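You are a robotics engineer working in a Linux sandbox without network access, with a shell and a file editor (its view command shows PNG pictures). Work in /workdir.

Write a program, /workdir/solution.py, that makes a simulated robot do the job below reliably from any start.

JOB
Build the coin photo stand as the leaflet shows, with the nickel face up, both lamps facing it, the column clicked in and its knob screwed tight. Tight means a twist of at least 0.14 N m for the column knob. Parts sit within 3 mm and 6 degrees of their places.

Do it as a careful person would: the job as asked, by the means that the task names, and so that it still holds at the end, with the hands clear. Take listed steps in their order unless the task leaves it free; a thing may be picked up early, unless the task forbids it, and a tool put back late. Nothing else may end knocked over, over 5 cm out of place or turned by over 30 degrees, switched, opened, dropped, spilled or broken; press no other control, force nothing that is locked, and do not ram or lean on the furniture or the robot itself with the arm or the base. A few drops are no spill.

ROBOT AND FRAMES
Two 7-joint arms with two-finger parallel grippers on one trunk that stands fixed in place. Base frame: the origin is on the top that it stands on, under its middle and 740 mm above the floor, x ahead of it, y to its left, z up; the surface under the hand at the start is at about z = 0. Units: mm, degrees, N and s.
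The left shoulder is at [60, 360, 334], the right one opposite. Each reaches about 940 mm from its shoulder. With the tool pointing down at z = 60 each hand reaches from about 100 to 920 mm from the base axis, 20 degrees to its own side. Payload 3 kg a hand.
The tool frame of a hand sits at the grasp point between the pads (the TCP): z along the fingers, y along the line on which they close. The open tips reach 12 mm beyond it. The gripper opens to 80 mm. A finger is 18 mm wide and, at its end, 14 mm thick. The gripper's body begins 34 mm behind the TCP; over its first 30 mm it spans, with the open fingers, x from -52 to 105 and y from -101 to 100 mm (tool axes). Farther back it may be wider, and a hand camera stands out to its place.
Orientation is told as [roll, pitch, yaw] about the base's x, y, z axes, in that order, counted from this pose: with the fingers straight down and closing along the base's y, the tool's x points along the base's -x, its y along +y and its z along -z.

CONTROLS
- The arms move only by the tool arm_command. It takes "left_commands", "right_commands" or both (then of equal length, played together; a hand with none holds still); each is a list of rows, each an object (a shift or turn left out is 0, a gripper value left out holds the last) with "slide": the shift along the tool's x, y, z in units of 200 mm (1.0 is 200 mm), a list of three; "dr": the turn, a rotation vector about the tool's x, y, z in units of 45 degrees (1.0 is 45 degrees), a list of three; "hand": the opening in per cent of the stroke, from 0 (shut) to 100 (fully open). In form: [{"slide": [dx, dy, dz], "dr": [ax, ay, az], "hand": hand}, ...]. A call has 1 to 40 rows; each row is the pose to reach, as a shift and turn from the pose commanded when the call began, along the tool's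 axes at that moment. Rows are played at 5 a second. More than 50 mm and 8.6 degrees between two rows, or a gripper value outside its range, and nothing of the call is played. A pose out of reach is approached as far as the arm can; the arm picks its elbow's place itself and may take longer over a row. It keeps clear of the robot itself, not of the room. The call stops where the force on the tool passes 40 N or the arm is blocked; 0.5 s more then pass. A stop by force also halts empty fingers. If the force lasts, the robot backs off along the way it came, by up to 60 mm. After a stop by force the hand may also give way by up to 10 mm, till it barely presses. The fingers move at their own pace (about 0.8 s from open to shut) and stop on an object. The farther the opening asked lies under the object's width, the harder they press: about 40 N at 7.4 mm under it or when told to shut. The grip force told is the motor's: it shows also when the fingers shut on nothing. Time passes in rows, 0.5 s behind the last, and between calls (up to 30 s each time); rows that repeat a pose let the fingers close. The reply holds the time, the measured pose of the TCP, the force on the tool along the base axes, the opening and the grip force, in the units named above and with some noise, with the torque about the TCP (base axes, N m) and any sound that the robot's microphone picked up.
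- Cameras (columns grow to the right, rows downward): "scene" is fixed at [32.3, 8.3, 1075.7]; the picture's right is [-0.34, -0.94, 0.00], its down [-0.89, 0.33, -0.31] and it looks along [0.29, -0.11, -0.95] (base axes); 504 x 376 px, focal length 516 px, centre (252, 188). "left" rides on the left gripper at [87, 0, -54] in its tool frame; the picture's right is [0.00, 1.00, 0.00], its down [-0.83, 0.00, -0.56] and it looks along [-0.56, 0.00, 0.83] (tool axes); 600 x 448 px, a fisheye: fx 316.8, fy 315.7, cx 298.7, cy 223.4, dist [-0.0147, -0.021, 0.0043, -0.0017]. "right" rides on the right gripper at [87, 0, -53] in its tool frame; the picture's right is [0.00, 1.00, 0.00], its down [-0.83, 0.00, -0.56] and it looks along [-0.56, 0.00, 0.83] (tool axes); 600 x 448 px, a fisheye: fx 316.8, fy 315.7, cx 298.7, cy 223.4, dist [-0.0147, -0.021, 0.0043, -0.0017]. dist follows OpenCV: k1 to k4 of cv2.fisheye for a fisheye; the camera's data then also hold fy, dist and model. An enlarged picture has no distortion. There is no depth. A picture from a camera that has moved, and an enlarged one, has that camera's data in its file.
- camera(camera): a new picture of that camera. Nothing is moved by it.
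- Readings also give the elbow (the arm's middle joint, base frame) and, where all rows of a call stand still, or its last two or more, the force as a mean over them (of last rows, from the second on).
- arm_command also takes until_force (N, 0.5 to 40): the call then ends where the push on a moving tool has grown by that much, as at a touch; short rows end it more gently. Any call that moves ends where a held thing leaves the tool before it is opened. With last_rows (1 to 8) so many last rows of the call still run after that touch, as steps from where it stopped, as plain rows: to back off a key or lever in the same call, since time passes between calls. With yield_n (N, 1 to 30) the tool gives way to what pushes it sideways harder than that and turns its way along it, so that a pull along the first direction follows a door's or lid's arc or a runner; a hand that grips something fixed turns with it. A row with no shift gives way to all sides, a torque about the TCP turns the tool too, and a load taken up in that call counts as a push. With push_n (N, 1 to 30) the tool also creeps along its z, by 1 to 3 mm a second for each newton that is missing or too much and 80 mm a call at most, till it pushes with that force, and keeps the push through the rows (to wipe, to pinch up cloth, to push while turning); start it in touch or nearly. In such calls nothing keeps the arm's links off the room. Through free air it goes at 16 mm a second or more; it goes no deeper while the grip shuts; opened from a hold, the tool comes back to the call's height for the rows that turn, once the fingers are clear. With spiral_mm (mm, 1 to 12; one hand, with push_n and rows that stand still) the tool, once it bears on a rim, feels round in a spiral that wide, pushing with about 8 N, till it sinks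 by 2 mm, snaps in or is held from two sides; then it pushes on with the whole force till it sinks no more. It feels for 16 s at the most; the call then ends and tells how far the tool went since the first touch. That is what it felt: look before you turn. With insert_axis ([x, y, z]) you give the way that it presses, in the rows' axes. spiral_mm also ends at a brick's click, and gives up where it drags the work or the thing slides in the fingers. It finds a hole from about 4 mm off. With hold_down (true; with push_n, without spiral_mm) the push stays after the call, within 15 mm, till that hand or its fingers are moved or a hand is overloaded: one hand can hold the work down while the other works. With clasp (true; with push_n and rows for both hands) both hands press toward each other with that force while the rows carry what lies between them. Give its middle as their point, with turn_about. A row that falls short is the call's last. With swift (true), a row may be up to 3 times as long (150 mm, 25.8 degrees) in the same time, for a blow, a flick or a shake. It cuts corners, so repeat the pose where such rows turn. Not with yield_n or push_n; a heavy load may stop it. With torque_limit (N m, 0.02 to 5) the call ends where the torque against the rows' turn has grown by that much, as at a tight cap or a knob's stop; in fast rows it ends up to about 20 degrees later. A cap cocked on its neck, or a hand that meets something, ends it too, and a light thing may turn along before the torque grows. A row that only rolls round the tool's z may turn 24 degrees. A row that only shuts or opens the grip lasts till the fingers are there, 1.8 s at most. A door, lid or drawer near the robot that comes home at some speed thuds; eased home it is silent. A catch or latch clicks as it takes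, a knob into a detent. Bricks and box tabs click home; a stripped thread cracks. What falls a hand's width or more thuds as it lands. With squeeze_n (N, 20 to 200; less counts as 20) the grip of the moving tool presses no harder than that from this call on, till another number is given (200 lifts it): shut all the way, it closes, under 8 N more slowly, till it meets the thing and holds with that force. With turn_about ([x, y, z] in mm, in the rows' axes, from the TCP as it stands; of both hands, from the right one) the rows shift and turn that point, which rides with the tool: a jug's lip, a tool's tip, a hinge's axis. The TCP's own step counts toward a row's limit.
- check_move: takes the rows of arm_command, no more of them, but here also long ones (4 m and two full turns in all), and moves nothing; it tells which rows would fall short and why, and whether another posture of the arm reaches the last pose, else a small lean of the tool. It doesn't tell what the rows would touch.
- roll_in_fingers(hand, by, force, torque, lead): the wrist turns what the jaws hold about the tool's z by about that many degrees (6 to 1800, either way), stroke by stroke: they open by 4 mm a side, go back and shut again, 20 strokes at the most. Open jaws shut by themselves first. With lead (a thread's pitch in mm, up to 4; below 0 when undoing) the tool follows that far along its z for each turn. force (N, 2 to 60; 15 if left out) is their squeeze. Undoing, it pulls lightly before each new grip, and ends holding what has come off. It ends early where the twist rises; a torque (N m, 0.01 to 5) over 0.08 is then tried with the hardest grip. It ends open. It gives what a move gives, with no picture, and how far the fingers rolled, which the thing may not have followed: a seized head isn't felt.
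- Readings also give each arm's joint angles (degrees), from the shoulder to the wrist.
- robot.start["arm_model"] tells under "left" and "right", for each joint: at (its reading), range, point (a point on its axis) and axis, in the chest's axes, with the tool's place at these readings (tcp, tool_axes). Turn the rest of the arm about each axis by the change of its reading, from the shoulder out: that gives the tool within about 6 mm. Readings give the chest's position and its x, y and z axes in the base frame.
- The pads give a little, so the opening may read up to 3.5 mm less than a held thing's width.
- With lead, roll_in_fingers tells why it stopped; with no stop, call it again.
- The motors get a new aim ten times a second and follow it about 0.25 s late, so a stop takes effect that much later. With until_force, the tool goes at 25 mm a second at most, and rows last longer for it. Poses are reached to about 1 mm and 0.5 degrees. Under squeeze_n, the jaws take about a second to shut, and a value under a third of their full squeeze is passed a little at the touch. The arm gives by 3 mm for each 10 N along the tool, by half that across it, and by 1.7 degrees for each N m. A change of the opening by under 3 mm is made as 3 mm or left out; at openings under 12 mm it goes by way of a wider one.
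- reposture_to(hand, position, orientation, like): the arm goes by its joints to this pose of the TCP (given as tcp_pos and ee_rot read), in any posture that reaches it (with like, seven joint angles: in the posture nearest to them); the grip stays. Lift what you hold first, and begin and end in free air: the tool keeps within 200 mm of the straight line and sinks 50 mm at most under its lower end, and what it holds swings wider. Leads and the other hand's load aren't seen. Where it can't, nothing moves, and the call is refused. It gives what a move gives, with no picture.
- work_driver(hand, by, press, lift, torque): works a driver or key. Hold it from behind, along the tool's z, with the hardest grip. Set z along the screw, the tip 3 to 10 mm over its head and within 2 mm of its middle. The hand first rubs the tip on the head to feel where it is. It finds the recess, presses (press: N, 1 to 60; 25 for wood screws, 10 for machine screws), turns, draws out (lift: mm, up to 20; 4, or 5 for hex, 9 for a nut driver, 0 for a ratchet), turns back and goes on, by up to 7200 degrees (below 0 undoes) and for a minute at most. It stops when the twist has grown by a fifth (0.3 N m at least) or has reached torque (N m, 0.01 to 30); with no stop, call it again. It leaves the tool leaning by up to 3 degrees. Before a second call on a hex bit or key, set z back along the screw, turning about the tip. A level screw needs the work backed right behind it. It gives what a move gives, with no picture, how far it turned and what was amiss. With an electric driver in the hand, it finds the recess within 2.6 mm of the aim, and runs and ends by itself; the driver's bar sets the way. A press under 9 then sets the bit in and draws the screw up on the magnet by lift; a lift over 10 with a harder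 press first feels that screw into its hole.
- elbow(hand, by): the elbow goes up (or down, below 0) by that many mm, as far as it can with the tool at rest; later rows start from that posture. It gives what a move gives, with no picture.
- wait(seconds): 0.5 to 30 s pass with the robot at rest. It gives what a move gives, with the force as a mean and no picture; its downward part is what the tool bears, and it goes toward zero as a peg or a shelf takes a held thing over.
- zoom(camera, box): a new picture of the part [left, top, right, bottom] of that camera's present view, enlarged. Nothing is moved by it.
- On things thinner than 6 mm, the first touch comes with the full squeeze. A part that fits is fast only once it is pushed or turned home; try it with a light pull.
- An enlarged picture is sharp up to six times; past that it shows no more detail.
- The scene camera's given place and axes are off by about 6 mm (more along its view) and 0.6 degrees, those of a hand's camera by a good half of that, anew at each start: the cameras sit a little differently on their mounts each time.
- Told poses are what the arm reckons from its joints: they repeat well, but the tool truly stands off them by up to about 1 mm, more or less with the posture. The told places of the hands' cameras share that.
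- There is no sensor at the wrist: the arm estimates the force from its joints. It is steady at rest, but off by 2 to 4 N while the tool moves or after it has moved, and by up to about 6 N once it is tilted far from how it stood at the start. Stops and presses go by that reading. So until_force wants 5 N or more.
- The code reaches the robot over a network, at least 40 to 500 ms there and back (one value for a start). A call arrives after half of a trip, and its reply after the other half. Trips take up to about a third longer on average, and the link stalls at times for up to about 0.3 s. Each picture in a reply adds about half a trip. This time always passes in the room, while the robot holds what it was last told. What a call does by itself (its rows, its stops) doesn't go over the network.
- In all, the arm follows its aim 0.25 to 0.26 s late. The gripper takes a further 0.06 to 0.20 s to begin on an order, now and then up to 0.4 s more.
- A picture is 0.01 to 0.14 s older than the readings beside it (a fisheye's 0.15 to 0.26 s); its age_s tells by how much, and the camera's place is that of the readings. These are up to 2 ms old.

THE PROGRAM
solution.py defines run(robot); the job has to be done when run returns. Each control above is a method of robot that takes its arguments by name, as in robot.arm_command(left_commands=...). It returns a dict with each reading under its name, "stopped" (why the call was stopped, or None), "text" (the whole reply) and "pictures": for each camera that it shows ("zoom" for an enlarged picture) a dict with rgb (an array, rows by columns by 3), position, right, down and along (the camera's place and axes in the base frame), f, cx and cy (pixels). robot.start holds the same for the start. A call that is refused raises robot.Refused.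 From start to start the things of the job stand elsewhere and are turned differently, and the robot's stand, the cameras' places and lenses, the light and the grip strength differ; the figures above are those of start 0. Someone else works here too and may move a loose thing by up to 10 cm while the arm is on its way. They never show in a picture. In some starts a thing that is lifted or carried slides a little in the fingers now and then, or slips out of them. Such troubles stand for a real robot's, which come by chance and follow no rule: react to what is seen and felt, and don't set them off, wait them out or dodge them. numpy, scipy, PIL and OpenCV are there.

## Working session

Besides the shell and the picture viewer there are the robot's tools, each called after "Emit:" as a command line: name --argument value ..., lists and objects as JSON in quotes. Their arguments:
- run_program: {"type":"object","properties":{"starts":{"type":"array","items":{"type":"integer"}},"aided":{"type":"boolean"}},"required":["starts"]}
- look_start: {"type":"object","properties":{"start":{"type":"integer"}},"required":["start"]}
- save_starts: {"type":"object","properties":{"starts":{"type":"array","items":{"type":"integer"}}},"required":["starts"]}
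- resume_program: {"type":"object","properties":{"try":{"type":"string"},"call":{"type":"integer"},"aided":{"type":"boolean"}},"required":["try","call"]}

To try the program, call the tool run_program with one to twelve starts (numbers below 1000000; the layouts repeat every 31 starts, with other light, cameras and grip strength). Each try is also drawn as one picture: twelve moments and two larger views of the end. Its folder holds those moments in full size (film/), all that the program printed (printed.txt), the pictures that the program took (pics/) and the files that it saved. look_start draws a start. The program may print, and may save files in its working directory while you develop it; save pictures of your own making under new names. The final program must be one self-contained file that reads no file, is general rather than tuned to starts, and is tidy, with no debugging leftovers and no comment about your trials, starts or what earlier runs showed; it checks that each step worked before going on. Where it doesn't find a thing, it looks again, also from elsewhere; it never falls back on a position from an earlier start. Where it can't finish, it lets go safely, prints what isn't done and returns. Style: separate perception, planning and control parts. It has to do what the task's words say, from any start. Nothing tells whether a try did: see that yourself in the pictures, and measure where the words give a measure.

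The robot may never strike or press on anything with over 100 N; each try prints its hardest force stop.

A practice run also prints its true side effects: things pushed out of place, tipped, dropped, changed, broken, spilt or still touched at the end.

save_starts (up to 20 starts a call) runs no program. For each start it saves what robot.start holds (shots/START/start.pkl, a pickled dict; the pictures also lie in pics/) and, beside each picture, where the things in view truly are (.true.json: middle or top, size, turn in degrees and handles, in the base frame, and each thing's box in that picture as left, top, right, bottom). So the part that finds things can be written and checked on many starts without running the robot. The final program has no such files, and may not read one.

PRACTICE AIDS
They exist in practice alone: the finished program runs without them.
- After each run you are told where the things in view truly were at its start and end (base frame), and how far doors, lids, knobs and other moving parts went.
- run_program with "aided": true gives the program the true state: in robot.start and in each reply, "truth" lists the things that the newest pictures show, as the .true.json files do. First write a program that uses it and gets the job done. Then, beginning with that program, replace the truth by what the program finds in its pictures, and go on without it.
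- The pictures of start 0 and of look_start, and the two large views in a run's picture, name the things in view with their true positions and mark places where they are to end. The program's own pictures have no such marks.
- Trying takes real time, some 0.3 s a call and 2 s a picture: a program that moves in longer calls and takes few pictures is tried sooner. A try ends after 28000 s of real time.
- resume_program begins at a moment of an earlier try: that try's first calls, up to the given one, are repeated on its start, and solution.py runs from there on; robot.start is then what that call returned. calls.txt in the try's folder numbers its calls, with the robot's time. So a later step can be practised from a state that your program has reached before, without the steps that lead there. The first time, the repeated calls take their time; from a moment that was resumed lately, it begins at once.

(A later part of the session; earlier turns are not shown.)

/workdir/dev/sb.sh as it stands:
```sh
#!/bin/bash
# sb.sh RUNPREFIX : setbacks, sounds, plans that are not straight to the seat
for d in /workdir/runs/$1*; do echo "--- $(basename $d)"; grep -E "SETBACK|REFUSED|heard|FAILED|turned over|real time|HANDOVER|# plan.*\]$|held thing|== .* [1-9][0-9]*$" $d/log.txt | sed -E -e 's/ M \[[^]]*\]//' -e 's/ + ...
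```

```bash
cd /workdir && dev/sb.sh 034; grep -h " roll " runs/034*/log.txt | grep STOP | sed -E 's/ +/ /g' | cut -c1-210
```

```text
--- 034_start44
 # plan [305.7 313.51 13.03] [-0. -0. 1.] right 15.0 9.21 15.0 [ 570. -180. 0.]
 # == nickel capsule 1
326 t397 arm_ r heard: snap
 # real time 970.5 cpu 73.21
--- 034_start45
 # plan [232.4 428.63 4.78] [-0. 0. 1.] right 30.0 16.41 30.0 [ 550. -320. 0.]
 # == nickel capsule 1
341 t578 arm_ l heard: snap
 # plan [ 509.34 -204.69 15.52] [ 0.92 0.4 -0. ] left 45.0 13.64 45.0 [ 550. -280. 0.]
 # SETBACK the spacer is not where it was
 # == spacer 1
 # plan [ 546.42 -252.91 15.8 ] [ 0.9 0.43 -0. ] left 44.98 13.35 45.0 [ 550. -280. 0.]
 # == spacer 2
 # plan [ 339.23 -409.37 18.63] [-0.1 -0.99 0.09] right 17.82 26.73 75.0 [ 550. -220. 0.]
 # == macro camera 1
 # real time 1377.94 cpu 109.89
--- 034_start46
 # plan [262.98 398.43 12.78] [ 0. -0. 1.] left 15.0 13.88 15.0 [530. 320. 0.]
 # == nickel capsule 1
 # plan [168.56 182.43 7.54] [-0.76 -0.65 0. ] right 15.0 26.55 75.0 [ 449.8 -420. 0. ]
 # == lamp 1
 # SETBACK the lamp is not where it was
 # == lamp 2
 # plan [ 425.73 -419.88 7.8 ] [-1. -0. 0.] right 0.01 15.01 0.0 [ 570. -264. 8.]
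334 t574 arm_ r the held thing left
 # SETBACK the lamp is not where it was
 # == lamp 1
 # plan [ 424.88 -419.9 7.76] [-1. -0.01 0. ] right 0.01 15.2 0.0 [ 570. -264. 8.]
 # == lamp 2
 # plan [ 569.9 -301.96 7.92] [-0.01 -1. 0. ] right 45.0 13.59 45.0 [ 569.9 -299.83 0. ]
 # == lamp 3
469 t797 arm_ r heard: snap
 # plan [ 319.65 -371.77 15.84] [ 0.21 -0.98 -0. ] right 30.01 16.8 30.0 [ 537.52 -281.25 16. ]
 # == spacer 1
 # plan [ 569.65 -300.53 15.64] [ 0.87 -0.5 -0. ] right 44.99 12.86 45.0 [ 570. -300. 0.]
 # == spacer 2
 # plan [ 213.18 -248.92 14.48] [-0.34 -0.02 0.94] left 4.72 9.76 15.0 [530. 320. 0.]
650 reposture_to REFUSED
 # == knob 1
 # real time 1633.55 cpu 138.35
--- 034_start62
 # plan [493.35 266.09 18.4 ] [ 0.99 -0.16 0. ] right 0.01 10.18 0.0 [ 551.83 -248.92 18. ]
 # == lamp 1
 # plan [ 570.9 -278.58 16.93] [ 0.5 -0.87 0. ] right 44.91 11.36 45.0 [ 570.17 -279.9 0. ]
 # == lamp 2
361 t537 arm_ l heard: snap
 # plan [ 258.86 -388.47 17.02] [ 0. -0. 1.] left 45.0 16.14 45.0 [ 550. -280. 0.]
470 reposture_to REFUSED
 # == knob 1
516 t781 arm_ r the held thing left
 # SETBACK the knob is not where it was
 # == knob 2
 # real time 1324.02 cpu 94.86
--- 034_start63
187 reposture_to REFUSED
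 # plan [500.66 400.72 7.8 ] [0.94 0.35 0. ] left 45.0 12.94 45.0 [550.17 320.1 0. ]
 # == lamp 1
330 t446 arm_ l heard: snap
 # plan [ 521.76 -289.32 15.53] [ 1. -0. -0.] left 44.99 12.95 45.0 [550. 320. 0.]
 # == spacer 1
 # plan [ 258.44 -321.94 17.39] [ 0. -0. 1.] right 15.0 29.18 15.0 [430. 120. 0.]
449 reposture_to REFUSED
473 reposture_to REFUSED
 # == knob 1
 # real time 1231.73 cpu 102.94
--- 034_start64
132 reposture_to REFUSED
135 reposture_to REFUSED
 # plan [232.86 470.47 17.24] [-0.49 0.87 0. ] left 45.0 19.75 45.0 [550.1 319.83 0. ]
 # == lamp 1
355 t496 arm_ r heard: snap
 # real time 1157.1 cpu 78.86
451 t692 roll l by=1800 force=20 torque=0.26 lead=1.0 [299.6 35.5 150.4] [ 0. 1. -132.] w 51.7 g 0.0 F [-0.7 0.2 2.4] M [ 0.02 0.2 -0.13] STOP fingers rolled: 111.0 strokes: 3 stopped: the twist at the wrist ro
518 t1056 roll l by=1800 force=20 torque=0.26 lead=1.0 [317.7 32.5 149.7] [ -0. -1. -128.] w 50.6 g 0.0 F [-3.5 -1.2 -0.2] M [ 0.22 -0.63 0.11] STOP fingers rolled: 286.0 strokes: 4 stopped: the twist at the wr
706 t1340 roll l by=1800 force=20 torque=0.26 lead=1.0 [435.9 66.7 152.2] [ 0. -0. -130.] w 50.0 g 0.1 F [-0.4 2.3 -4. ] M [-0.26 -0.06 -0.06] STOP fingers rolled: 87.0 strokes: 3 stopped: the twist at the wris
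566 t1007 roll r by=1800 force=20 torque=0.26 lead=1.0 [417.3 -72.7 148.9] [-0. -1. 42.] w 51.4 g 0.0 F [ 1.5 -0.1 -2. ] M [ 0.05 0.14 -0.01] STOP fingers rolled: 125.0 strokes: 3 stopped: the twist at the wris
524 t876 roll r by=1800 force=20 torque=0.26 lead=1.0 [254.1 7.8 148.8] [ 0. 1. 61.] w 50.5 g 0.0 F [ 0.5 0.8 -1.3] M [-0.23 0.03 -0.08] STOP fingers rolled: 135.0 strokes: 3 stopped: the twist at the wrist ros
473 t810 roll l by=1800 force=20 torque=0.26 lead=1.0 [284.3 78.7 151.2] [ 0. 0. -169.] w 50.6 g 0.0 F [1.2 0.6 1.5] M [-0.07 -0.05 0.19] STOP fingers rolled: 135.0 strokes: 3 stopped: the twist at the wrist ro
```

```bash
cd /workdir && cat src/a_geometry.py src/f_kin.py
```

```text
"""Builds the coin photo stand from its leaflet with two arms and their hand cameras.

The file has five parts: geometry, the shapes of the things, perception, planning and control.
Lengths are in mm, angles in degrees, poses are 4 x 4 matrices in the robot's base frame.
"""
import itertools
from collections import Counter
from contextlib import suppress
from dataclasses import dataclass
from functools import cached_property, lru_cache
from typing import NamedTuple

import cv2
import numpy as np
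from numpy.linalg import inv as inverse
from scipy import ndimage
from scipy.spatial.transform import Rotation

# ======================================================================================
# Geometry
# ======================================================================================

X, Y, Z = np.eye(3)


def pose(position=(0, 0, 0), rotation=np.eye(3)):
    matrix = np.eye(4)
    matrix[:3, :3], matrix[:3, 3] = rotation, position
    return matrix


def shift(x=0.0, y=0.0, z=0.0):
    return pose((x, y, z))


def turn(axis, degrees=1.0):
    return pose(rotation=cv2.Rodrigues(np.radians(degrees) * np.asarray(axis, float))[0])


def transform(matrix, points):
    return points @ matrix[:3, :3].T + matrix[:3, 3]


def length(vectors):
    return np.sqrt(np.einsum("...i,...i", vectors, vectors))


def unit(vectors):
    return vectors / (length(vectors)[..., None] + 1e-12)


def cross(a, b):
    return a[..., [1, 2, 0]] * b[..., [2, 0, 1]] - a[..., [2, 0, 1]] * b[..., [1, 2, 0]]


def rotation_vector(matrix):
    return Rotation.from_matrix(matrix[:3, :3]).as_rotvec(degrees=True)


def angle_between(a, b):
    return np.degrees(np.arccos(np.clip(np.sum(unit(a) * unit(b), axis=-1), -1, 1)))


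def twist_to_pose(twist):
    """The motion given by a shift and a rotation vector."""
    return shift(*twist[:3]) @ turn(twist[3:])


def pose_to_twist(matrix):
    return np.concatenate([matrix[:3, 3], rotation_vector(matrix)])


def apart(first, second):
    """The largest difference between two poses, in mm or degrees."""
    return np.abs(pose_to_twist(inverse(first) @ second)).max()


def align(start, goal):
    """The smallest rotation that takes one direction into another."""
    return turn(unit(cross(start, goal)), angle_between(start, goal))


def about(point, motion):
    """A motion that is carried out round a point instead of round the origin."""
    return pose(point) @ motion @ pose(-np.asarray(point))


class Prism(NamedTuple):
    """An upright box with half sizes a and b or, without b, a cylinder of radius a."""
    a: float
    b: float | None
    z0: float
    z1: float
    x: float = 0.0
    y: float = 0.0
    bevel: float = 0.0
    colours: tuple = ()

    def outline(self, step, inset=0.0):
        """Points round the cross-section and the tangents there."""
        if self.b is None:
            count = max(12, int(2 * np.pi * self.a / step))
            angles = np.linspace(0, 2 * np.pi, count, endpoint=False)
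            radial = np.stack([np.cos(angles), np.sin(angles), 0 * angles], 1)
            return (self.a - inset) * radial + (self.x, self.y, 0), cross(Z, radial)
        points, tangents = [], []
        for out, reach, along, half in ((X, self.a, Y, self.b), (Y, self.b, X, self.a)):
            steps = spread(-half + 1, half - 1, step)[:, None] * along + (self.x, self.y, 0)
            points += [steps + side * (reach - inset) * out for side in (1, -1)]
            tangents += [np.broadcast_to(along, steps.shape)] * 2
        return np.concatenate(points), np.concatenate(tangents)

    def corners(self, inset=0.0):
        """The corners of the cross-section; for a cylinder, points round it."""
        if self.b is None:
            return self.outline(self.a / 3, inset)[0]
        signs = np.array([(1, 1, 0), (-1, 1, 0), (-1, -1, 0), (1, -1, 0)])
        return signs * (self.a - inset, self.b - inset, 0) + (self.x, self.y, 0)

    def vertices(self):
        return np.concatenate([self.corners() + z * Z for z in (self.z0, self.z1)])

    def rims(self):
        """Points along the borders of both ends."""
        ring = np.concatenate([self.corners(), self.outline(15)[0]])
        return np.concatenate([ring + z * Z for z in (self.z0, self.z1)])

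    def surface(self, step):
        """Points on the faces, about a step apart and clear of the edges."""
        ring = self.outline(step)[0]
        sides = [ring + z * Z for z in spread(self.z0, self.z1, step)]
        ends = np.array([(self.x + x, self.y + y, z) for z in (self.z0, self.z1)
                         for x in spread(-self.a, self.a, step)
                         for y in spread(-(self.b or self.a), self.b or self.a, step)])
        return np.concatenate([*sides, ends[self.distance(ends) < 0.01]])

    def distance(self, points):
        """The signed distance of points from the prism."""
        x, y = np.abs(points[..., 0] - self.x), np.abs(points[..., 1] - self.y)
        dz = np.maximum(self.z0 - points[..., 2], points[..., 2] - self.z1)
        gaps = (np.hypot(x, y) - self.a, dz) if self.b is None else (x - self.a, y - self.b, dz)
        outside = np.sqrt(sum(np.maximum(gap, 0) ** 2 for gap in gaps))
        return outside + np.minimum(np.maximum.reduce(gaps), 0)

    def chord(self, points, eye):
        """How much of the line from each point to an eye lies inside, as a fraction."""
        x, y, z = (points - (self.x, self.y, (self.z0 + self.z1) / 2)).T
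        dx, dy, dz = (eye - points + 1e-7).T
        spans = [(-z / dz, (self.z1 - self.z0) / 2 / abs(dz))]
        if self.b is None:
            square = dx * dx + dy * dy
            middle = -(x * dx + y * dy) / square
            rest = middle * middle - (x * x + y * y - self.a ** 2) / square
            spans.append((middle, np.sqrt(np.maximum(rest, 0))))
        else:
            spans += [(-x / dx, self.a / abs(dx)), (-y / dy, self.b / abs(dy))]
        enter, leave = 0, 1
        for middle, half in spans:
            enter, leave = np.maximum(enter, middle - half), np.minimum(leave, middle + half)
        return np.maximum(leave - enter, 0)


def spread(low, high, step):
    """Evenly spaced values between two limits, about a step apart."""
    count = max(2, round((high - low) / step))
    return low + (np.arange(count) + 0.5) * (high - low) / count


class Shape:
    """A rigid shape: solid prisms less holes."""

    def __init__(self, solids, holes=(), step=2.5):
        self.solids, self.holes, self.step = solids, holes, step
        self.vertices = np.concatenate([solid.vertices() for solid in solids])
        self.low, self.high = self.vertices.min(0), self.vertices.max(0)
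        self.centre = (self.low + self.high) / 2
        self.radius = length(self.vertices - self.centre).max()

    @cached_property
    def lines(self):
        lines = [line for solid in self.solids for line in self._outer_edges(solid)]
        lines += [line for hole in self.holes for line in self._inner_edges(hole)]
        return [np.concatenate(column) for column in zip(*lines)]

    @cached_property
    def skin(self):
        """Points on the faces and, for each, the index of its solid."""
        points = [solid.surface(2 * self.step) for solid in self.solids]
        owners = np.concatenate([np.full(len(some), index) for index, some in enumerate(points)])
        points = np.concatenate(points)
        keep = np.ones(len(points), bool)
        for hole in self.holes:
            keep &= (hole.distance(points) > 0.5) | (owners > 0) & (points[:, 2] < hole.z1 - 1)
        return points[keep], owners[keep]

    def _outer_edges(self, solid):
        """For each edge of a solid: its sharp corner, the middle of its bevel, its direction."""
        inset = solid.bevel / 2
        sharp, tangents = solid.outline(self.step)
        blunt = solid.outline(self.step, inset)[0]
        lines = [(sharp + z * Z, blunt + (z + way * inset) * Z, tangents)
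                 for z, way in ((solid.z0, 1), (solid.z1, -1))]
        if solid.b is not None:
            heights = spread(solid.z0 + 1, solid.z1 - 1, self.step)[:, None] * Z
            lines += [(corner + heights, inner + heights, np.broadcast_to(Z, heights.shape))
                      for corner, inner in zip(solid.corners(), solid.corners(inset))]
        return lines

    def _inner_edges(self, hole):
        """The edges of a hole: its floor and the foot of the bevel round its mouth."""
        wall, tangents = hole.outline(self.step)
        return [(wall + hole.z0 * Z, wall + hole.z0 * Z, tangents),
                (wall + hole.z1 * Z, wall + (hole.z1 - hole.bevel) * Z, tangents)]

    def edges(self, eye):
        """The edge points that can be seen from an eye, and the edges' directions there."""
        lines = [self.lines]
        for solid in self.solids:
            to_eye = eye[:2] - (solid.x, solid.y)
            if solid.b is None and np.hypot(*to_eye) > solid.a:
                heights = spread(solid.z0 + 1, solid.z1 - 1, self.step)[:, None] * Z
                swing = np.arccos(solid.a / np.hypot(*to_eye))
                for angle in np.arctan2(to_eye[1], to_eye[0]) + (swing * np.array([1, -1])):
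                    side = heights + (solid.x + solid.a * np.cos(angle),
                                      solid.y + solid.a * np.sin(angle), 0)
                    lines.append((side, side, np.broadcast_to(Z, side.shape)))
        sharp, blunt, tangents = (np.concatenate(column) for column in zip(*lines))
        seen = ~self.hides(sharp, eye)
        return blunt[seen], tangents[seen]

    def hides(self, points, eye, thickness=0.5):
        inside = sum(solid.chord(points, eye) for solid in self.solids)
        inside = inside - sum(hole.chord(points, eye) for hole in self.holes)
        return inside * length(eye - points) > thickness

    def distance(self, points):
        """The signed distance from the shape with its holes filled."""
        return np.minimum.reduce([solid.distance(points) for solid in self.solids])


@dataclass(eq=False)
class Body:
    """A shape at a place."""
    shape: Shape
    pose: np.ndarray

    @property
    def centre(self):
        return transform(self.pose, self.shape.centre)

    def distance(self, points):
        return self.shape.distance(transform(inverse(self.pose), points))

    def edges(self, eye):
        """The edge points that can be seen from an eye and their directions, in the body's own frame."""
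        return self.shape.edges(transform(inverse(self.pose), eye))

    def hides(self, points, eye, thickness=0.5):
        back = inverse(self.pose)
        return self.shape.hides(transform(back, points), transform(back, eye), thickness)


# ======================================================================================
# Planning: the arms' kinematics
# ======================================================================================

SIDES = {"left": 1, "right": -1}
JOINT_AXES = (2, 1, 2, 1, 2, 1, 2)
LINKS = np.array([(0, 0, 0), (0, 0, 0), (0, 0, 316), (82.5, 0, 0), (-82.5, 0, 384), (0, 0, 0), (-88, 0, 0)])
TOOL_LENGTH = 207.0
JOINT_LOW = np.array([-164, -99, -164, 6, -164, -33, -209.0])
JOINT_HIGH = np.array([164, 99, 164, 174, 164, 179, 119.0])
PARKED = np.array([0, -35, 0, 105, 0, 110, -45.0])
READY = np.array([0, -25, 0, 135, 0, 70, -45.0])
CAMERA_MOUNT = shift(87, 0, -54) @ turn(Y, -34.2) @ turn(Z, 90)
# Balls that cover an arm: the joint that carries each, its centre there and its radius.
ARM_BALLS = ((2, (0, 0, -70), 62), (2, (0, 0, 0), 62), (3, (0, 55, 0), 68), (3, (0, -55, 0), 68),
             (3, (-82, 0, 70), 62), (3, (-82, 0, 160), 62), (3, (-82, 0, 240), 75),
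             (4, (0, 50, -80), 58), (4, (0, -50, -80), 58), (4, (0, 65, 0), 64), (4, (0, -65, 0), 64),
             (5, (-45, 0, 0), 70), (6, (0, 0, -5), 62))
BALL_RADII = np.array([radius for _, _, radius in ARM_BALLS], float)


def opposite(side):
    return next(other for other in SIDES if other != side)


def shoulder(side):
    return np.array([60, 360 * SIDES[side], 334.0])


def spins(axis, angles):
    """Rotations about a coordinate axis by angles in radians."""
    first, second = (axis + 1) % 3, (axis + 2) % 3
    matrices = np.zeros((len(angles), 3, 3))
    matrices[:, axis, axis] = 1
    matrices[:, first, first] = matrices[:, second, second] = np.cos(angles)
    matrices[:, second, first], matrices[:, first, second] = np.sin(angles), -np.sin(angles)
    return matrices


def forward(side, postures):
    """For each posture, the tool's pose and the centres of the balls that cover the arm."""
    angles = np.radians(np.atleast_2d(postures))
    angles[:, ::2] *= -SIDES[side]
    place, axes, frames = shoulder(side), np.eye(3), []
    for axis, link, angle in zip(JOINT_AXES, LINKS, angles.T):
        place, axes = place + axes @ link, axes @ spins(axis, angle)
        frames.append((place, axes))
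    tools = np.tile(np.eye(4), (len(angles), 1, 1))
    tools[:, :3, :3], tools[:, :3, 3] = axes, place + TOOL_LENGTH * axes[:, :, 2]
    return tools, np.stack([frames[joint][0] + frames[joint][1] @ centre for joint, centre, _ in ARM_BALLS], 1)


def postures_for(side, tool, last_joint=np.arange(-204, 116, 4.0)):
    """The postures that reach a tool pose, solved in closed form for each angle of the last joint."""
    mirror = np.array([1, -SIDES[side], 1])
    axes, place = tool[:3, :3] * mirror * mirror[:, None], (tool[:3, 3] - shoulder(side)) * mirror
    q7 = np.radians(last_joint)
    hand = axes @ spins(2, -q7)
    wrist = place - TOOL_LENGTH * axes[:, 2] - hand @ LINKS[6]
    upper, lower = LINKS[2] + LINKS[3], LINKS[4]
    found = []
    with np.errstate(invalid="ignore"):
        bend = (length(wrist) ** 2 - upper @ upper - lower @ lower) / (2 * length(upper) * length(lower))
        q4 = np.arccos(bend) + np.radians(angle_between(upper, lower))
        in_forearm, in_hand = upper @ spins(1, q4) + lower, np.einsum("nji,nj->ni", hand, wrist)
        swing = np.arccos(in_forearm[:, 2] / np.hypot(in_hand[:, 0], in_hand[:, 2]))
        for q6 in np.array([swing, -swing]) - np.arctan2(in_hand[:, 0], in_hand[:, 2]):
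            in_wrist = np.einsum("nij,nj->ni", spins(1, q6), in_hand)
            q5 = np.arctan2(in_forearm[:, 1], in_forearm[:, 0]) - np.arctan2(in_wrist[:, 1], in_wrist[:, 0])
            arm = hand @ spins(1, -q6) @ spins(2, -q5) @ spins(1, -q4)
            for sign in (1, -1):
                q1 = np.arctan2(sign * arm[:, 1, 2], sign * arm[:, 0, 2])
                q3 = np.arctan2(sign * arm[:, 2, 1], -sign * arm[:, 2, 0])
                angles = np.degrees([q1, sign * np.arccos(arm[:, 2, 2]), q3, q4, q5, q6])
                found.append(np.vstack([(angles + 180) % 360 - 180, last_joint]).T)
    found = np.concatenate(found)
    return found[np.all((found > JOINT_LOW + 4) & (found < JOINT_HIGH - 4), axis=1)]


def posture_near(side, tool, posture):
    """The posture for a tool pose that is nearest to a given one, or None."""
    found = postures_for(side, tool, posture[6] + np.arange(-40, 40.1, 1))
    return found[length(found - posture).argmin()] if len(found) else None


def strain(postures):
    """How unwelcome postures are: twisted, near the joints' stops, nearly stretched or folded."""
    room = np.minimum(postures - JOINT_LOW, JOINT_HIGH - postures)
    return ((postures[:, 2] / 70) ** 2 + (postures[:, 4] / 120) ** 2 + (postures[:, 0] / 120) ** 2
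            + (np.maximum(0, 22 - room) ** 2).sum(1) / 120
            + np.maximum(0, 55 - postures[:, 3]) / 10 + np.maximum(0, postures[:, 3] - 162))
```

```bash
cd /workdir && sed -n '1,68p;163,487p;520,620p' src/g_plan.py
```

```text
# ======================================================================================
# Planning: free space, grasps and routes
# ======================================================================================

NEAR = 25.0
EITHER = dict.fromkeys(SIDES, 0)        # the arms that may be used, each with its cost
APPROACH = 30.0
HANDS_APART = 170.0     # from where a hand comes to take a part from the other
# The room above the table that may be taken by anything, and by a loose part.
HIGH_LAYER, LOW_LAYER = (Body(Shape([Prism(400, 900, 0, height, 530)]), np.eye(4)) for height in (268, 160))


@lru_cache
def hand_points(opening):
    """Points on the hand in the tool frame, and the room that each should keep."""
    parts = ((fingers(opening), 6, 0.0), (PALM, 11, 1.5), (WRIST, 20, 8))
    points = [np.concatenate([np.concatenate([solid.surface(step), solid.rims()]) for solid in shape.solids])
              for shape, step, _ in parts]
    return np.concatenate(points), np.concatenate([np.full(len(some), room)
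                                                   for some, (_, _, room) in zip(points, parts)])


def way_out(tool):
    """The direction, as near to upward as can be, in which open fingers leave a part."""
    return unit(Z - tool[2, 1] * tool[:3, 1])


def raised(tool, height):
    return shift(z=height) @ tool


class Hold(NamedTuple):
    """A way to hold a part, with the tool's pose in the part's frame."""
    cost: float
    width: float
    tool: np.ndarray


class Grasp(NamedTuple):
    """An arm at the place where it takes a part or lets it go."""
    side: str
    tool: np.ndarray
    posture: np.ndarray
    opening: float
    cost: float


class Transfer(NamedTuple):
    """Taking a part up and bringing it to a goal, which is a seat or a place to set it down."""
    pick: Grasp | None
    place: Grasp
    hold: Hold
    goal: np.ndarray
    seat: np.ndarray | None
    cost: float


class Handover(NamedTuple):
    """Taking a part up and passing it to the other hand, which takes it from its top."""
    pick: Grasp
    hold: Hold
    give: Grasp
    take: Grasp
    new_hold: Hold


def gaps(points, rooms, obstacles):
    """For each obstacle and each set of points, the least spare room, up to NEAR."""
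    spare = np.full((len(obstacles), len(points)), NEAR)
    reach = rooms.max() + NEAR
    low, high = points.min((0, 1)) - reach, points.max((0, 1)) + reach
    for row, body in zip(spare, obstacles):
        corners = transform(body.pose, body.shape.vertices)
        first, last = corners.min(0), corners.max(0)
        if np.all(first < high) and np.all(last > low):
            near = (points > first - reach) & (points < last + reach)
            sets, members = np.nonzero(near[..., 0] & near[..., 1] & near[..., 2])
            np.minimum.at(row, sets, body.distance(points[sets, members]) - rooms[members])
    return spare


def nearness(room):
    return 3 * np.maximum(0, 1 - room / 9) ** 2


def crowding(tools, opening, obstacles):
    """The cost of the hand's nearness to obstacles at these tool poses; infinite where it touches."""
    points, rooms = hand_points(round(opening))
    spare = gaps(np.array([transform(tool, points) for tool in tools]), rooms, obstacles).min(1)
    return np.inf if spare.min() < 0 else nearness(spare).sum()


def arm_room(side, postures, obstacles):
    """The least room round an arm's links in each posture."""
    return gaps(forward(side, postures)[1], BALL_RADII, obstacles).min(0)


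def best_posture(side, tool, ends, obstacles, start=None):
    """The best posture at a tool pose from which the arm also gets to the poses `ends`, and its cost."""
    found = postures_for(side, tool)
    costs = strain(found) + (0 if start is None else np.abs(found - start).max(1) / 90)
    order = np.argsort(costs)[:60:2]
    if len(order) == 0:
        return None, np.inf
    for index in order[arm_room(side, found[order], obstacles) > 18][:6]:
        others = [posture_near(side, end, found[index]) for end in ends]
        if all(other is not None and np.abs(other - found[index]).max() < 45
               and arm_room(side, other, obstacles) > 10 for other in others):
            return found[index], costs[index] + strain(np.array([found[index], *others])).max() / 2
    return None, np.inf


def points_down(tool):
    return tool[2, 2] < -0.2 and abs(tool[2, 1]) < 0.6


def tilt_cost(tools):
    return (angle_between(tools[..., :3, 2], -Z) / 35) ** 2


def grasps_at(tool, width, rise, obstacles, sides):
    """For each arm that can, the grasp at a tool pose which it can enter and leave from above."""
    if not points_down(tool):
        return []
    sweep = [pose(step * way_out(tool)) @ tool for step in (0, 15, 35, 65)]
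    cost, opening = np.inf, width
    for spare, extra in ((13, 0), (7, 1.5)):
        if cost > 2 + extra:
            cost, opening = min((cost, opening),
                                (extra + crowding(sweep, width + spare, obstacles[sides[0]]), width + spare))
    if cost == np.inf:
        return []
    found = [(side, *best_posture(side, tool, [raised(tool, rise)], obstacles[side])) for side in sides]
    return [Grasp(side, tool, posture, opening, cost + tilt_cost(tool) + effort) for side, posture, effort in found
            if posture is not None]


def contact(kind, grip, tool):
    """The points, one for each square mm, at which a finger's pad bears on a part."""
    pad = transform(tool, PAD + grip.width / 2 * Y)
    touched = pad[kind.shape.distance(pad) < 0.7]
    slips_off = kind.round and not (np.any(touched[:, 0] > 3) and np.any(touched[:, 0] < -3))
    return touched[:0] if slips_off else touched


@lru_cache
def usual_holds(kind):
    """The holds that suit the fitting of a kind of part, the best first."""
    found = []
    for grip in kind.grips:
        for tilt in grip.tilts:
            for back in (0, 5, 10, 14) if abs(tilt) >= 30 else (0,):
                tool = pose(grip.point) @ turn(Z, grip.heading) @ DOWN @ turn(Y, tilt) @ shift(z=-back)
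                if len(contact(kind, grip, tool)) >= 36:
                    seen_end_on = angle_between(tool[:3, :3] @ CAMERA_MOUNT[:3, 3], Z) < 20
                    cost = grip.cost + min(abs(tilt), 30) / 6 + back / 5 + seen_end_on * grip.point[2] / 6
                    found.append(Hold(cost, grip.width, tool))
    return sorted(found, key=lambda hold: hold.cost)


@lru_cache
def all_holds(kind):
    """Holds all over a kind of part; they cost more the less they touch and the further off its middle."""
    found = []
    for grip in {grip.heading: grip for grip in kind.grips}.values():
        frame = turn(Z, grip.heading)
        corners = transform(inverse(frame), kind.shape.vertices)
        xs, zs = (spread(corners[:, axis].min(), corners[:, axis].max(), np.ptp(corners[:, axis]) / 7) for axis in (0, 2))
        for x, z, tilt in itertools.product(xs, zs, range(0, 360, 15)):
            tool = frame @ shift(x, 0, z) @ turn(Y, tilt) @ shift(z=-PAD[:, 2].max())
            touched = contact(kind, grip, tool)
            if len(touched) >= 32:
                lever = length(cross(touched.mean(0) - kind.shape.centre, tool[:3, 1]))
                found.append(Hold(200 / len(touched) + lever / 12, grip.width, tool))
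    return found


def approaches(part, hold):
    """The tool poses, with their costs, that lead to a hold. Closing fingers right a leaning part a little."""
    rolls = (0,) if is_flat(part, 4) else (0, 10, -10)
    tools = [(place @ hold.tool @ about(8 * Z, turn(X, roll)), abs(roll) / 4)
             for roll in rolls for place in same_poses(part)]
    return [(tool, cost) for tool, cost in tools if points_down(tool)]


def holds_with_room(world, part):
    """Of all holds of a part, those for which the hand has room, the best first."""
    obstacles, found = world.obstacles("left"), []
    for hold in all_holds(part.kind):
        with suppress(ValueError):
            tools, costs = map(np.array, zip(*approaches(part, hold)))
            room = spare_room(tools, hold.width + 7, None, obstacles).min(0)
            found.append((hold.cost + (costs + tilt_cost(tools) + nearness(room))[room > 0].min(), hold))
    return [hold for _, hold in sorted(found, key=lambda entry: entry[0])]


def picks(world, part, hold, sides):
    """For each arm that can, its best grasp of a part in a given hold; the best first."""
    obstacles = {side: world.obstacles(side) for side in sides}
    found = sorted((grasp._replace(cost=grasp.cost + cost + sides[grasp.side] + world.doubt(grasp))
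                    for tool, cost in approaches(part, hold)
                    for grasp in grasps_at(tool, hold.width, 90, obstacles, list(sides))), key=lambda grasp: grasp.cost)
    return [grasp for index, grasp in enumerate(found)
            if grasp.cost < np.inf and all(grasp.side != better.side for better in found[:index])]


def best_place(world, part, goals, hold, side, rise):
    """The best grasp for letting a part go at one of the goals, and that goal."""
    others = world.obstacles(side, part)
    found = [(grasp._replace(cost=grasp.cost + world.doubt(grasp)), goal) for goal in goals
             for grasp in grasps_at(goal @ hold.tool, hold.width, rise, {side: [*others, Body(part.shape, goal)]}, [side])]
    return min(found, key=lambda entry: entry[0].cost, default=(None, None))


def plan_fitting(world, part, sides, limit):
    """The best transfer of a part straight to a free seat, if one costs less than the limit."""
    kind, best = part.kind, None
    for hold in usual_holds(kind):
        camera_below = hold.tool[2, 0] < -0.6
        if hold.cost >= limit or camera_below or kind is KNOB and hold.tool[2, 2] > -0.999:
            continue
        for pick in picks(world, part, hold, sides):
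            for seat in world.free_seats(kind) if hold.cost + pick.cost < limit else ():
                goals = [world.seat_pose(seat) @ twin for twin in kind.twins]
                place, goal = best_place(world, part, goals, hold, pick.side, kind.entry + 45)
                if place and hold.cost + pick.cost + place.cost < limit:
                    limit = hold.cost + pick.cost + place.cost
                    best = Transfer(pick, place, hold, goal, seat, limit)
    return best


def free_spots(world, part):
    """Places on the table or on a board where a part may be set down, the best first."""
    grid = np.array([(x, y, 0.0) for x in range(170, 620, 20) for y in range(-520, 340, 20)])
    boards = [thing for thing in world.things if thing.kind in (STAGE_BOARD, CAMERA_BOARD)]
    for board in boards:
        inset = np.abs(transform(inverse(board.pose), grid)[:, :2]) - board.shape.high[:2]
        grid[inset.max(1) < -25, 2] = BOARD_TOP
    others = [body for body in world.obstacles("left", part) if body.shape.high[2] > 0]
    low, high = (np.min([body.distance(grid + z * Z) for body in others], 0) for z in (4, 60))
    on_board = grid[:, 2] > 0
    holders = [Body(Shape(board.shape.solids[1:]), board.pose) for board in boards]
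    low[on_board] = np.min([body.distance(grid[on_board] + 4 * Z)
                            for body in (*holders, *world.blockers(part, *boards))], 0)
    worth = (np.minimum(low, 70) + np.minimum(high, 110) - length(grid - world.the(BASE).centre) / 8
             - np.maximum(0, 280 - grid[:, 0]))
    spots = []
    for index in np.argsort(-worth):
        if low[index] > 42 and all(length(grid[index] - spot) > 55 for spot in spots):
            spots.append(grid[index])
    return spots


def level_rests(part, hold, rest):
    """The poses of a way of resting at which the fingers of a hold close level and point downward."""
    slants = {tuple(np.round((twin @ hold.tool)[2, :3], 1)): twin for twin in same_poses(part.at(rest))}
    return [twin for slant, twin in slants.items() if abs(slant[1]) < 0.15 and slant[2] < 0]


def place_at_spot(world, part, hold, side, rests, spot):
    """The best grasp for letting a part go at a spot, in any heading, and the part's pose there."""
    goals = [resting(part.kind, turn(Z, heading) @ rest, spot, spot[2])
             for heading in range(0, 360, 30) for rest in rests]
    return best_place(world, part, goals, hold, side, 60)


def plan_putting_away(world, part, side, hold):
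    """A transfer that sets down a part which is in the hand already; upright if that can be.

    Where the fingers reach under the part, it is let go from a little higher.
    """
    rests, spots = part.kind.rests + part.kind.rare_rests, free_spots(world, part)
    for height, rest, spot in itertools.product((0, 7, 14), rests, spots):
        place, goal = place_at_spot(world, part, hold, side, level_rests(part, hold, rest), spot + height * Z)
        if place and place.cost < np.inf:
            return Transfer(None, place, hold, goal, None, place.cost)
    return None


def plan_setting_down(world, part, sides, holds, rest, is_useful, first_will_do=False):
    """The best transfer that sets a part down in a given way of resting, at a useful place."""
    best, limit, spots = None, np.inf, free_spots(world, part)[:14]
    for hold in holds:
        rests = level_rests(part, hold, rest)
        for pick in picks(world, part, hold, sides) if rests and hold.cost + 4 < limit else ():
            for rank, spot in enumerate(spots):
                so_far = hold.cost + pick.cost + rank / 3
                if so_far + 2 >= limit:
                    break
                place, goal = place_at_spot(world, part, hold, pick.side, rests, spot)
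                if place and so_far + place.cost < limit:
                    now, part.pose = part.pose, settled(part.at(goal))
                    if is_useful():
                        limit = so_far + place.cost
                        best = Transfer(pick, place, hold, goal, None, limit)
                    part.pose = now
                    if best and first_will_do:
                        return best
    return best


def second_hold(part, first):
    """A hold from the top that leaves room for a hand which has the part already, or None."""
    hand = [Body(shape, first.tool) for shape in (fingers(first.width), fingers(first.width + 13), PALM, WRIST)]
    found = [hold._replace(tool=twin @ hold.tool) for hold in usual_holds(part.kind) for twin in part.kind.twins
             if hold.tool[2, 2] < -0.7 and hold.tool[2, 0] > -0.3]
    costs = [hold.cost + crowding([hold.tool @ shift(z=-back) for back in (0, 20, 50)], hold.width + 13, hand)
             for hold in found]
    return found[np.argmin(costs)] if min(costs) < 12 else None


def plan_meeting(world, part, side, holds):
    """The best grasps at which two hands can meet over the table in their holds of a part, or None."""
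    across = align(holds[0].tool[:3, 2] - holds[1].tool[:3, 2], -SIDES[side] * Y)
    best, limit = None, np.inf
    for height, spin in itertools.product((260, 340, 420), range(10, 360, 30)):
        grasps = []
        for name, hold in zip((side, opposite(side)), holds):
            tool, obstacles = shift(430, 0, height) @ turn(Y, spin) @ across @ hold.tool, world.obstacles(name, part)
            away = tool @ shift(z=-HANDS_APART)
            posture, effort = best_posture(name, tool, [away], obstacles)
            cost = height / 100 + effort + 5 * crowding([tool, away], 80, obstacles)
            grasps.append(Grasp(name, tool, posture, hold.width + 13, cost))
        if grasps[0].cost + grasps[1].cost < limit:
            best, limit = grasps, grasps[0].cost + grasps[1].cost
    return best


def plan_handover(world, part, sides):
    """A way to right a part with both hands, or None."""
    for hold in sorted(holds_with_room(world, part), key=lambda hold: hold.cost - 8 * hold.tool[2, 2]):
        new_hold = hold.tool[2, 2] > 0.4 and second_hold(part, hold)
        for pick in picks(world, part, hold, sides) if new_hold else ():
            meeting = plan_meeting(world, part, pick.side, (hold, new_hold))
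            if meeting:
                return Handover(pick, hold, *meeting, new_hold)
    return None


def uprightness(part):
    return abs(part.pose[2, 2]) if part.kind.reversible else part.pose[2, 2]


def is_overturned(part):
    """Whether one hand can't right a part: it is upside down, or a low one that stands on its rim."""
    return uprightness(part) < (0.6 if part.kind.mark else -0.3)


def plan_usual(world, part, sides):
    """A part goes straight to its seat if a good grasp allows it; else it is first stood up or turned."""
    def fitting(arms=EITHER, limit=20):
        return plan_fitting(world, part, arms, limit)

    def standing(arms=EITHER):
        return plan_setting_down(world, part, arms, holds, UPRIGHT, fitting)

    kind, holds = part.kind, usual_holds(part.kind)
    lying = min((kind.rests + kind.rare_rests)[1:], key=lambda rest: abs(rest[2, 2]) - rest[2, :2] @ part.pose[2, :2])
    if is_overturned(part):
        return plan_handover(world, part, sides)
    return (fitting(sides) or standing(sides)
            or uprightness(part) < 0.6 and plan_setting_down(world, part, sides, holds, lying, standing, True)
            or fitting(sides, np.inf))


def plan_moving(world, part, sides):
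    """A transfer that takes a part, in any hold, from a tight place to a free one."""
    def is_useful():
        return plan_usual(world, part, EITHER)

    holds = holds_with_room(world, part)[:60]
    return (plan_setting_down(world, part, sides, holds, settled(part), is_useful, True)
            or plan_setting_down(world, part, sides, holds, part.pose, is_useful, True))


def plan_transfer(world, part, sides):
    return plan_usual(world, part, sides) or plan_moving(world, part, sides)


def in_the_way(world, part):
    """A loose part that has to be moved before another can be grasped, or None."""
    for other in sorted(world.loose_parts(), key=lambda other: other.distance(part.centre)):
        if other is not part and other.distance(part.centre) < 130:
            world.forget(other)
            helps = plan_transfer(world, part, EITHER)
            world.add(other)
            if helps:
                return other
    return None




class Router:
    """Finds a way for an arm from one posture to another, as straight moves of its joints."""

    def __init__(self, side, start, goal, opening, load, obstacles, refused=()):
        self.side, self.ends, self.refused = side, np.array([start, goal]), refused
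        self.opening, self.load, self.obstacles = opening, load, obstacles
        room = self.room(self.ends)
        self.room_at_ends = np.minimum(room, np.where(room < 0, NEAR, room).min(0))

    def room(self, postures):
        """For each obstacle and posture, the room round the hand and the arm."""
        tools, balls = forward(self.side, postures)
        return np.minimum(spare_room(tools, self.opening, self.load, self.obstacles),
                          gaps(balls, BALL_RADII, self.obstacles) + 8)

    def is_free(self, route):
        """Whether a route keeps its distance; near an end that is tight it may keep less."""
        for first, last in zip(route, route[1:]):
            steps = np.linspace(first, last, int(np.abs(last - first).max() / 2.5) + 2)
            from_ends = np.abs(steps[:, None] - self.ends).max(2)
            needed = np.minimum(20, (self.room_at_ends[:, None] + 0.4 * from_ends).min(2) - 2)
            if (any(np.abs(steps - posture).max(1).min() < 5 for posture in self.refused)
                    or any(np.any(self.room(steps[some]) < needed[:, some]) for some in (np.s_[::5], np.s_[:]))):
                return False
        return True

    def exits(self, posture):
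        """The free ways from a posture upward and, near the arm's own foot, outward; the shortest first."""
        tool = forward(self.side, posture)[0][0]
        outward = (tool[:3, 3] - shoulder(self.side)) * (1, 1, 0)
        ways = [Z, Z + 1.2 * unit(outward)][:1 + (length(outward) < 280)]
        higher = (posture_near(self.side, pose(height * way) @ tool, posture)
                  for height in (60, 130, 210) for way in ways)
        return [[posture], *([posture, end] for end in higher if end is not None and self.is_free([posture, end]))]

    def plan(self):
        if self.room_at_ends[:, 1].min() < -3:
            return None
        if self.is_free(self.ends):
            return list(self.ends)
        ups, downs = (self.exits(end) for end in self.ends)
        middle = self.ends.mean(0)
        for between in ([], [np.r_[middle[0], READY[1:6], middle[6]]], [np.r_[READY[:6], middle[6]]]):
            for up, down in sorted(itertools.product(range(len(ups)), range(len(downs))), key=sum):
                if self.is_free([ups[up][-1], *between, downs[down][-1]]):
                    return ups[up] + between + downs[down][::-1]
        route = self.grow(ups, downs)
        return route and self.shorten(route)

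    def grow(self, ups, downs):
        """Grows branches from both ends in random directions till two of them can be joined."""
        chance, middle = np.random.default_rng(0), self.ends.mean(0)
        for attempt in range(400):
            mine, theirs = (ups, downs) if attempt % 2 else (downs, ups)
            aim = np.clip(middle + chance.normal(0, 15 + attempt / 8, 7), JOINT_LOW + 10, JOINT_HIGH - 10)
            branch = min(mine, key=lambda branch: length(branch[-1] - aim))
            aim = branch[-1] + (aim - branch[-1]) * min(1, 50 / length(aim - branch[-1]))
            tool = forward(self.side, aim)[0][0]
            if tool[2, 2] < -0.3 and tool[2, 3] < 650 and self.is_free([branch[-1], aim]):
                mine.append([*branch, aim])
                other = min(theirs, key=lambda branch: length(branch[-1] - aim))
                if self.is_free([aim, other[-1]]):
                    return mine[-1] + other[::-1] if mine is ups else other + mine[-1][::-1]
        return None

    def shorten(self, route):
        short = route[:1]
        while len(route) > 1:
            skip = next(index for index in range(len(route) - 1, 0, -1)
                        if index == 1 or self.is_free([route[0], route[index]]))
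            route = route[skip:]
            short.append(route[0])
        return short


def waypoints(side, route):
    """A route's postures and enough between them to keep each move short."""
    for first, last in zip(route, route[1:]):
        ends = forward(side, np.array([first, last]))[0][:, :3, 3]
        count = int(max(np.abs(last - first)[:6].max() / 50, abs(last - first)[6] / 100, length(ends[1] - ends[0]) / 300))
        yield from np.linspace(first, last, count + 2)[1:]


def tool_path(side, first, last):
    """The tool's poses, each a short step apart, on the straight move of the joints between two postures."""
    tools = forward(side, np.linspace(first, last, 200))[0]
    path = [tools[0]]
    for tool in tools:
        twist = pose_to_twist(inverse(path[-1]) @ tool)
        if length(twist[:3]) > 20 or length(twist[3:]) > 5:
            path.append(tool)
    return [*path[1:], tools[-1]]
```

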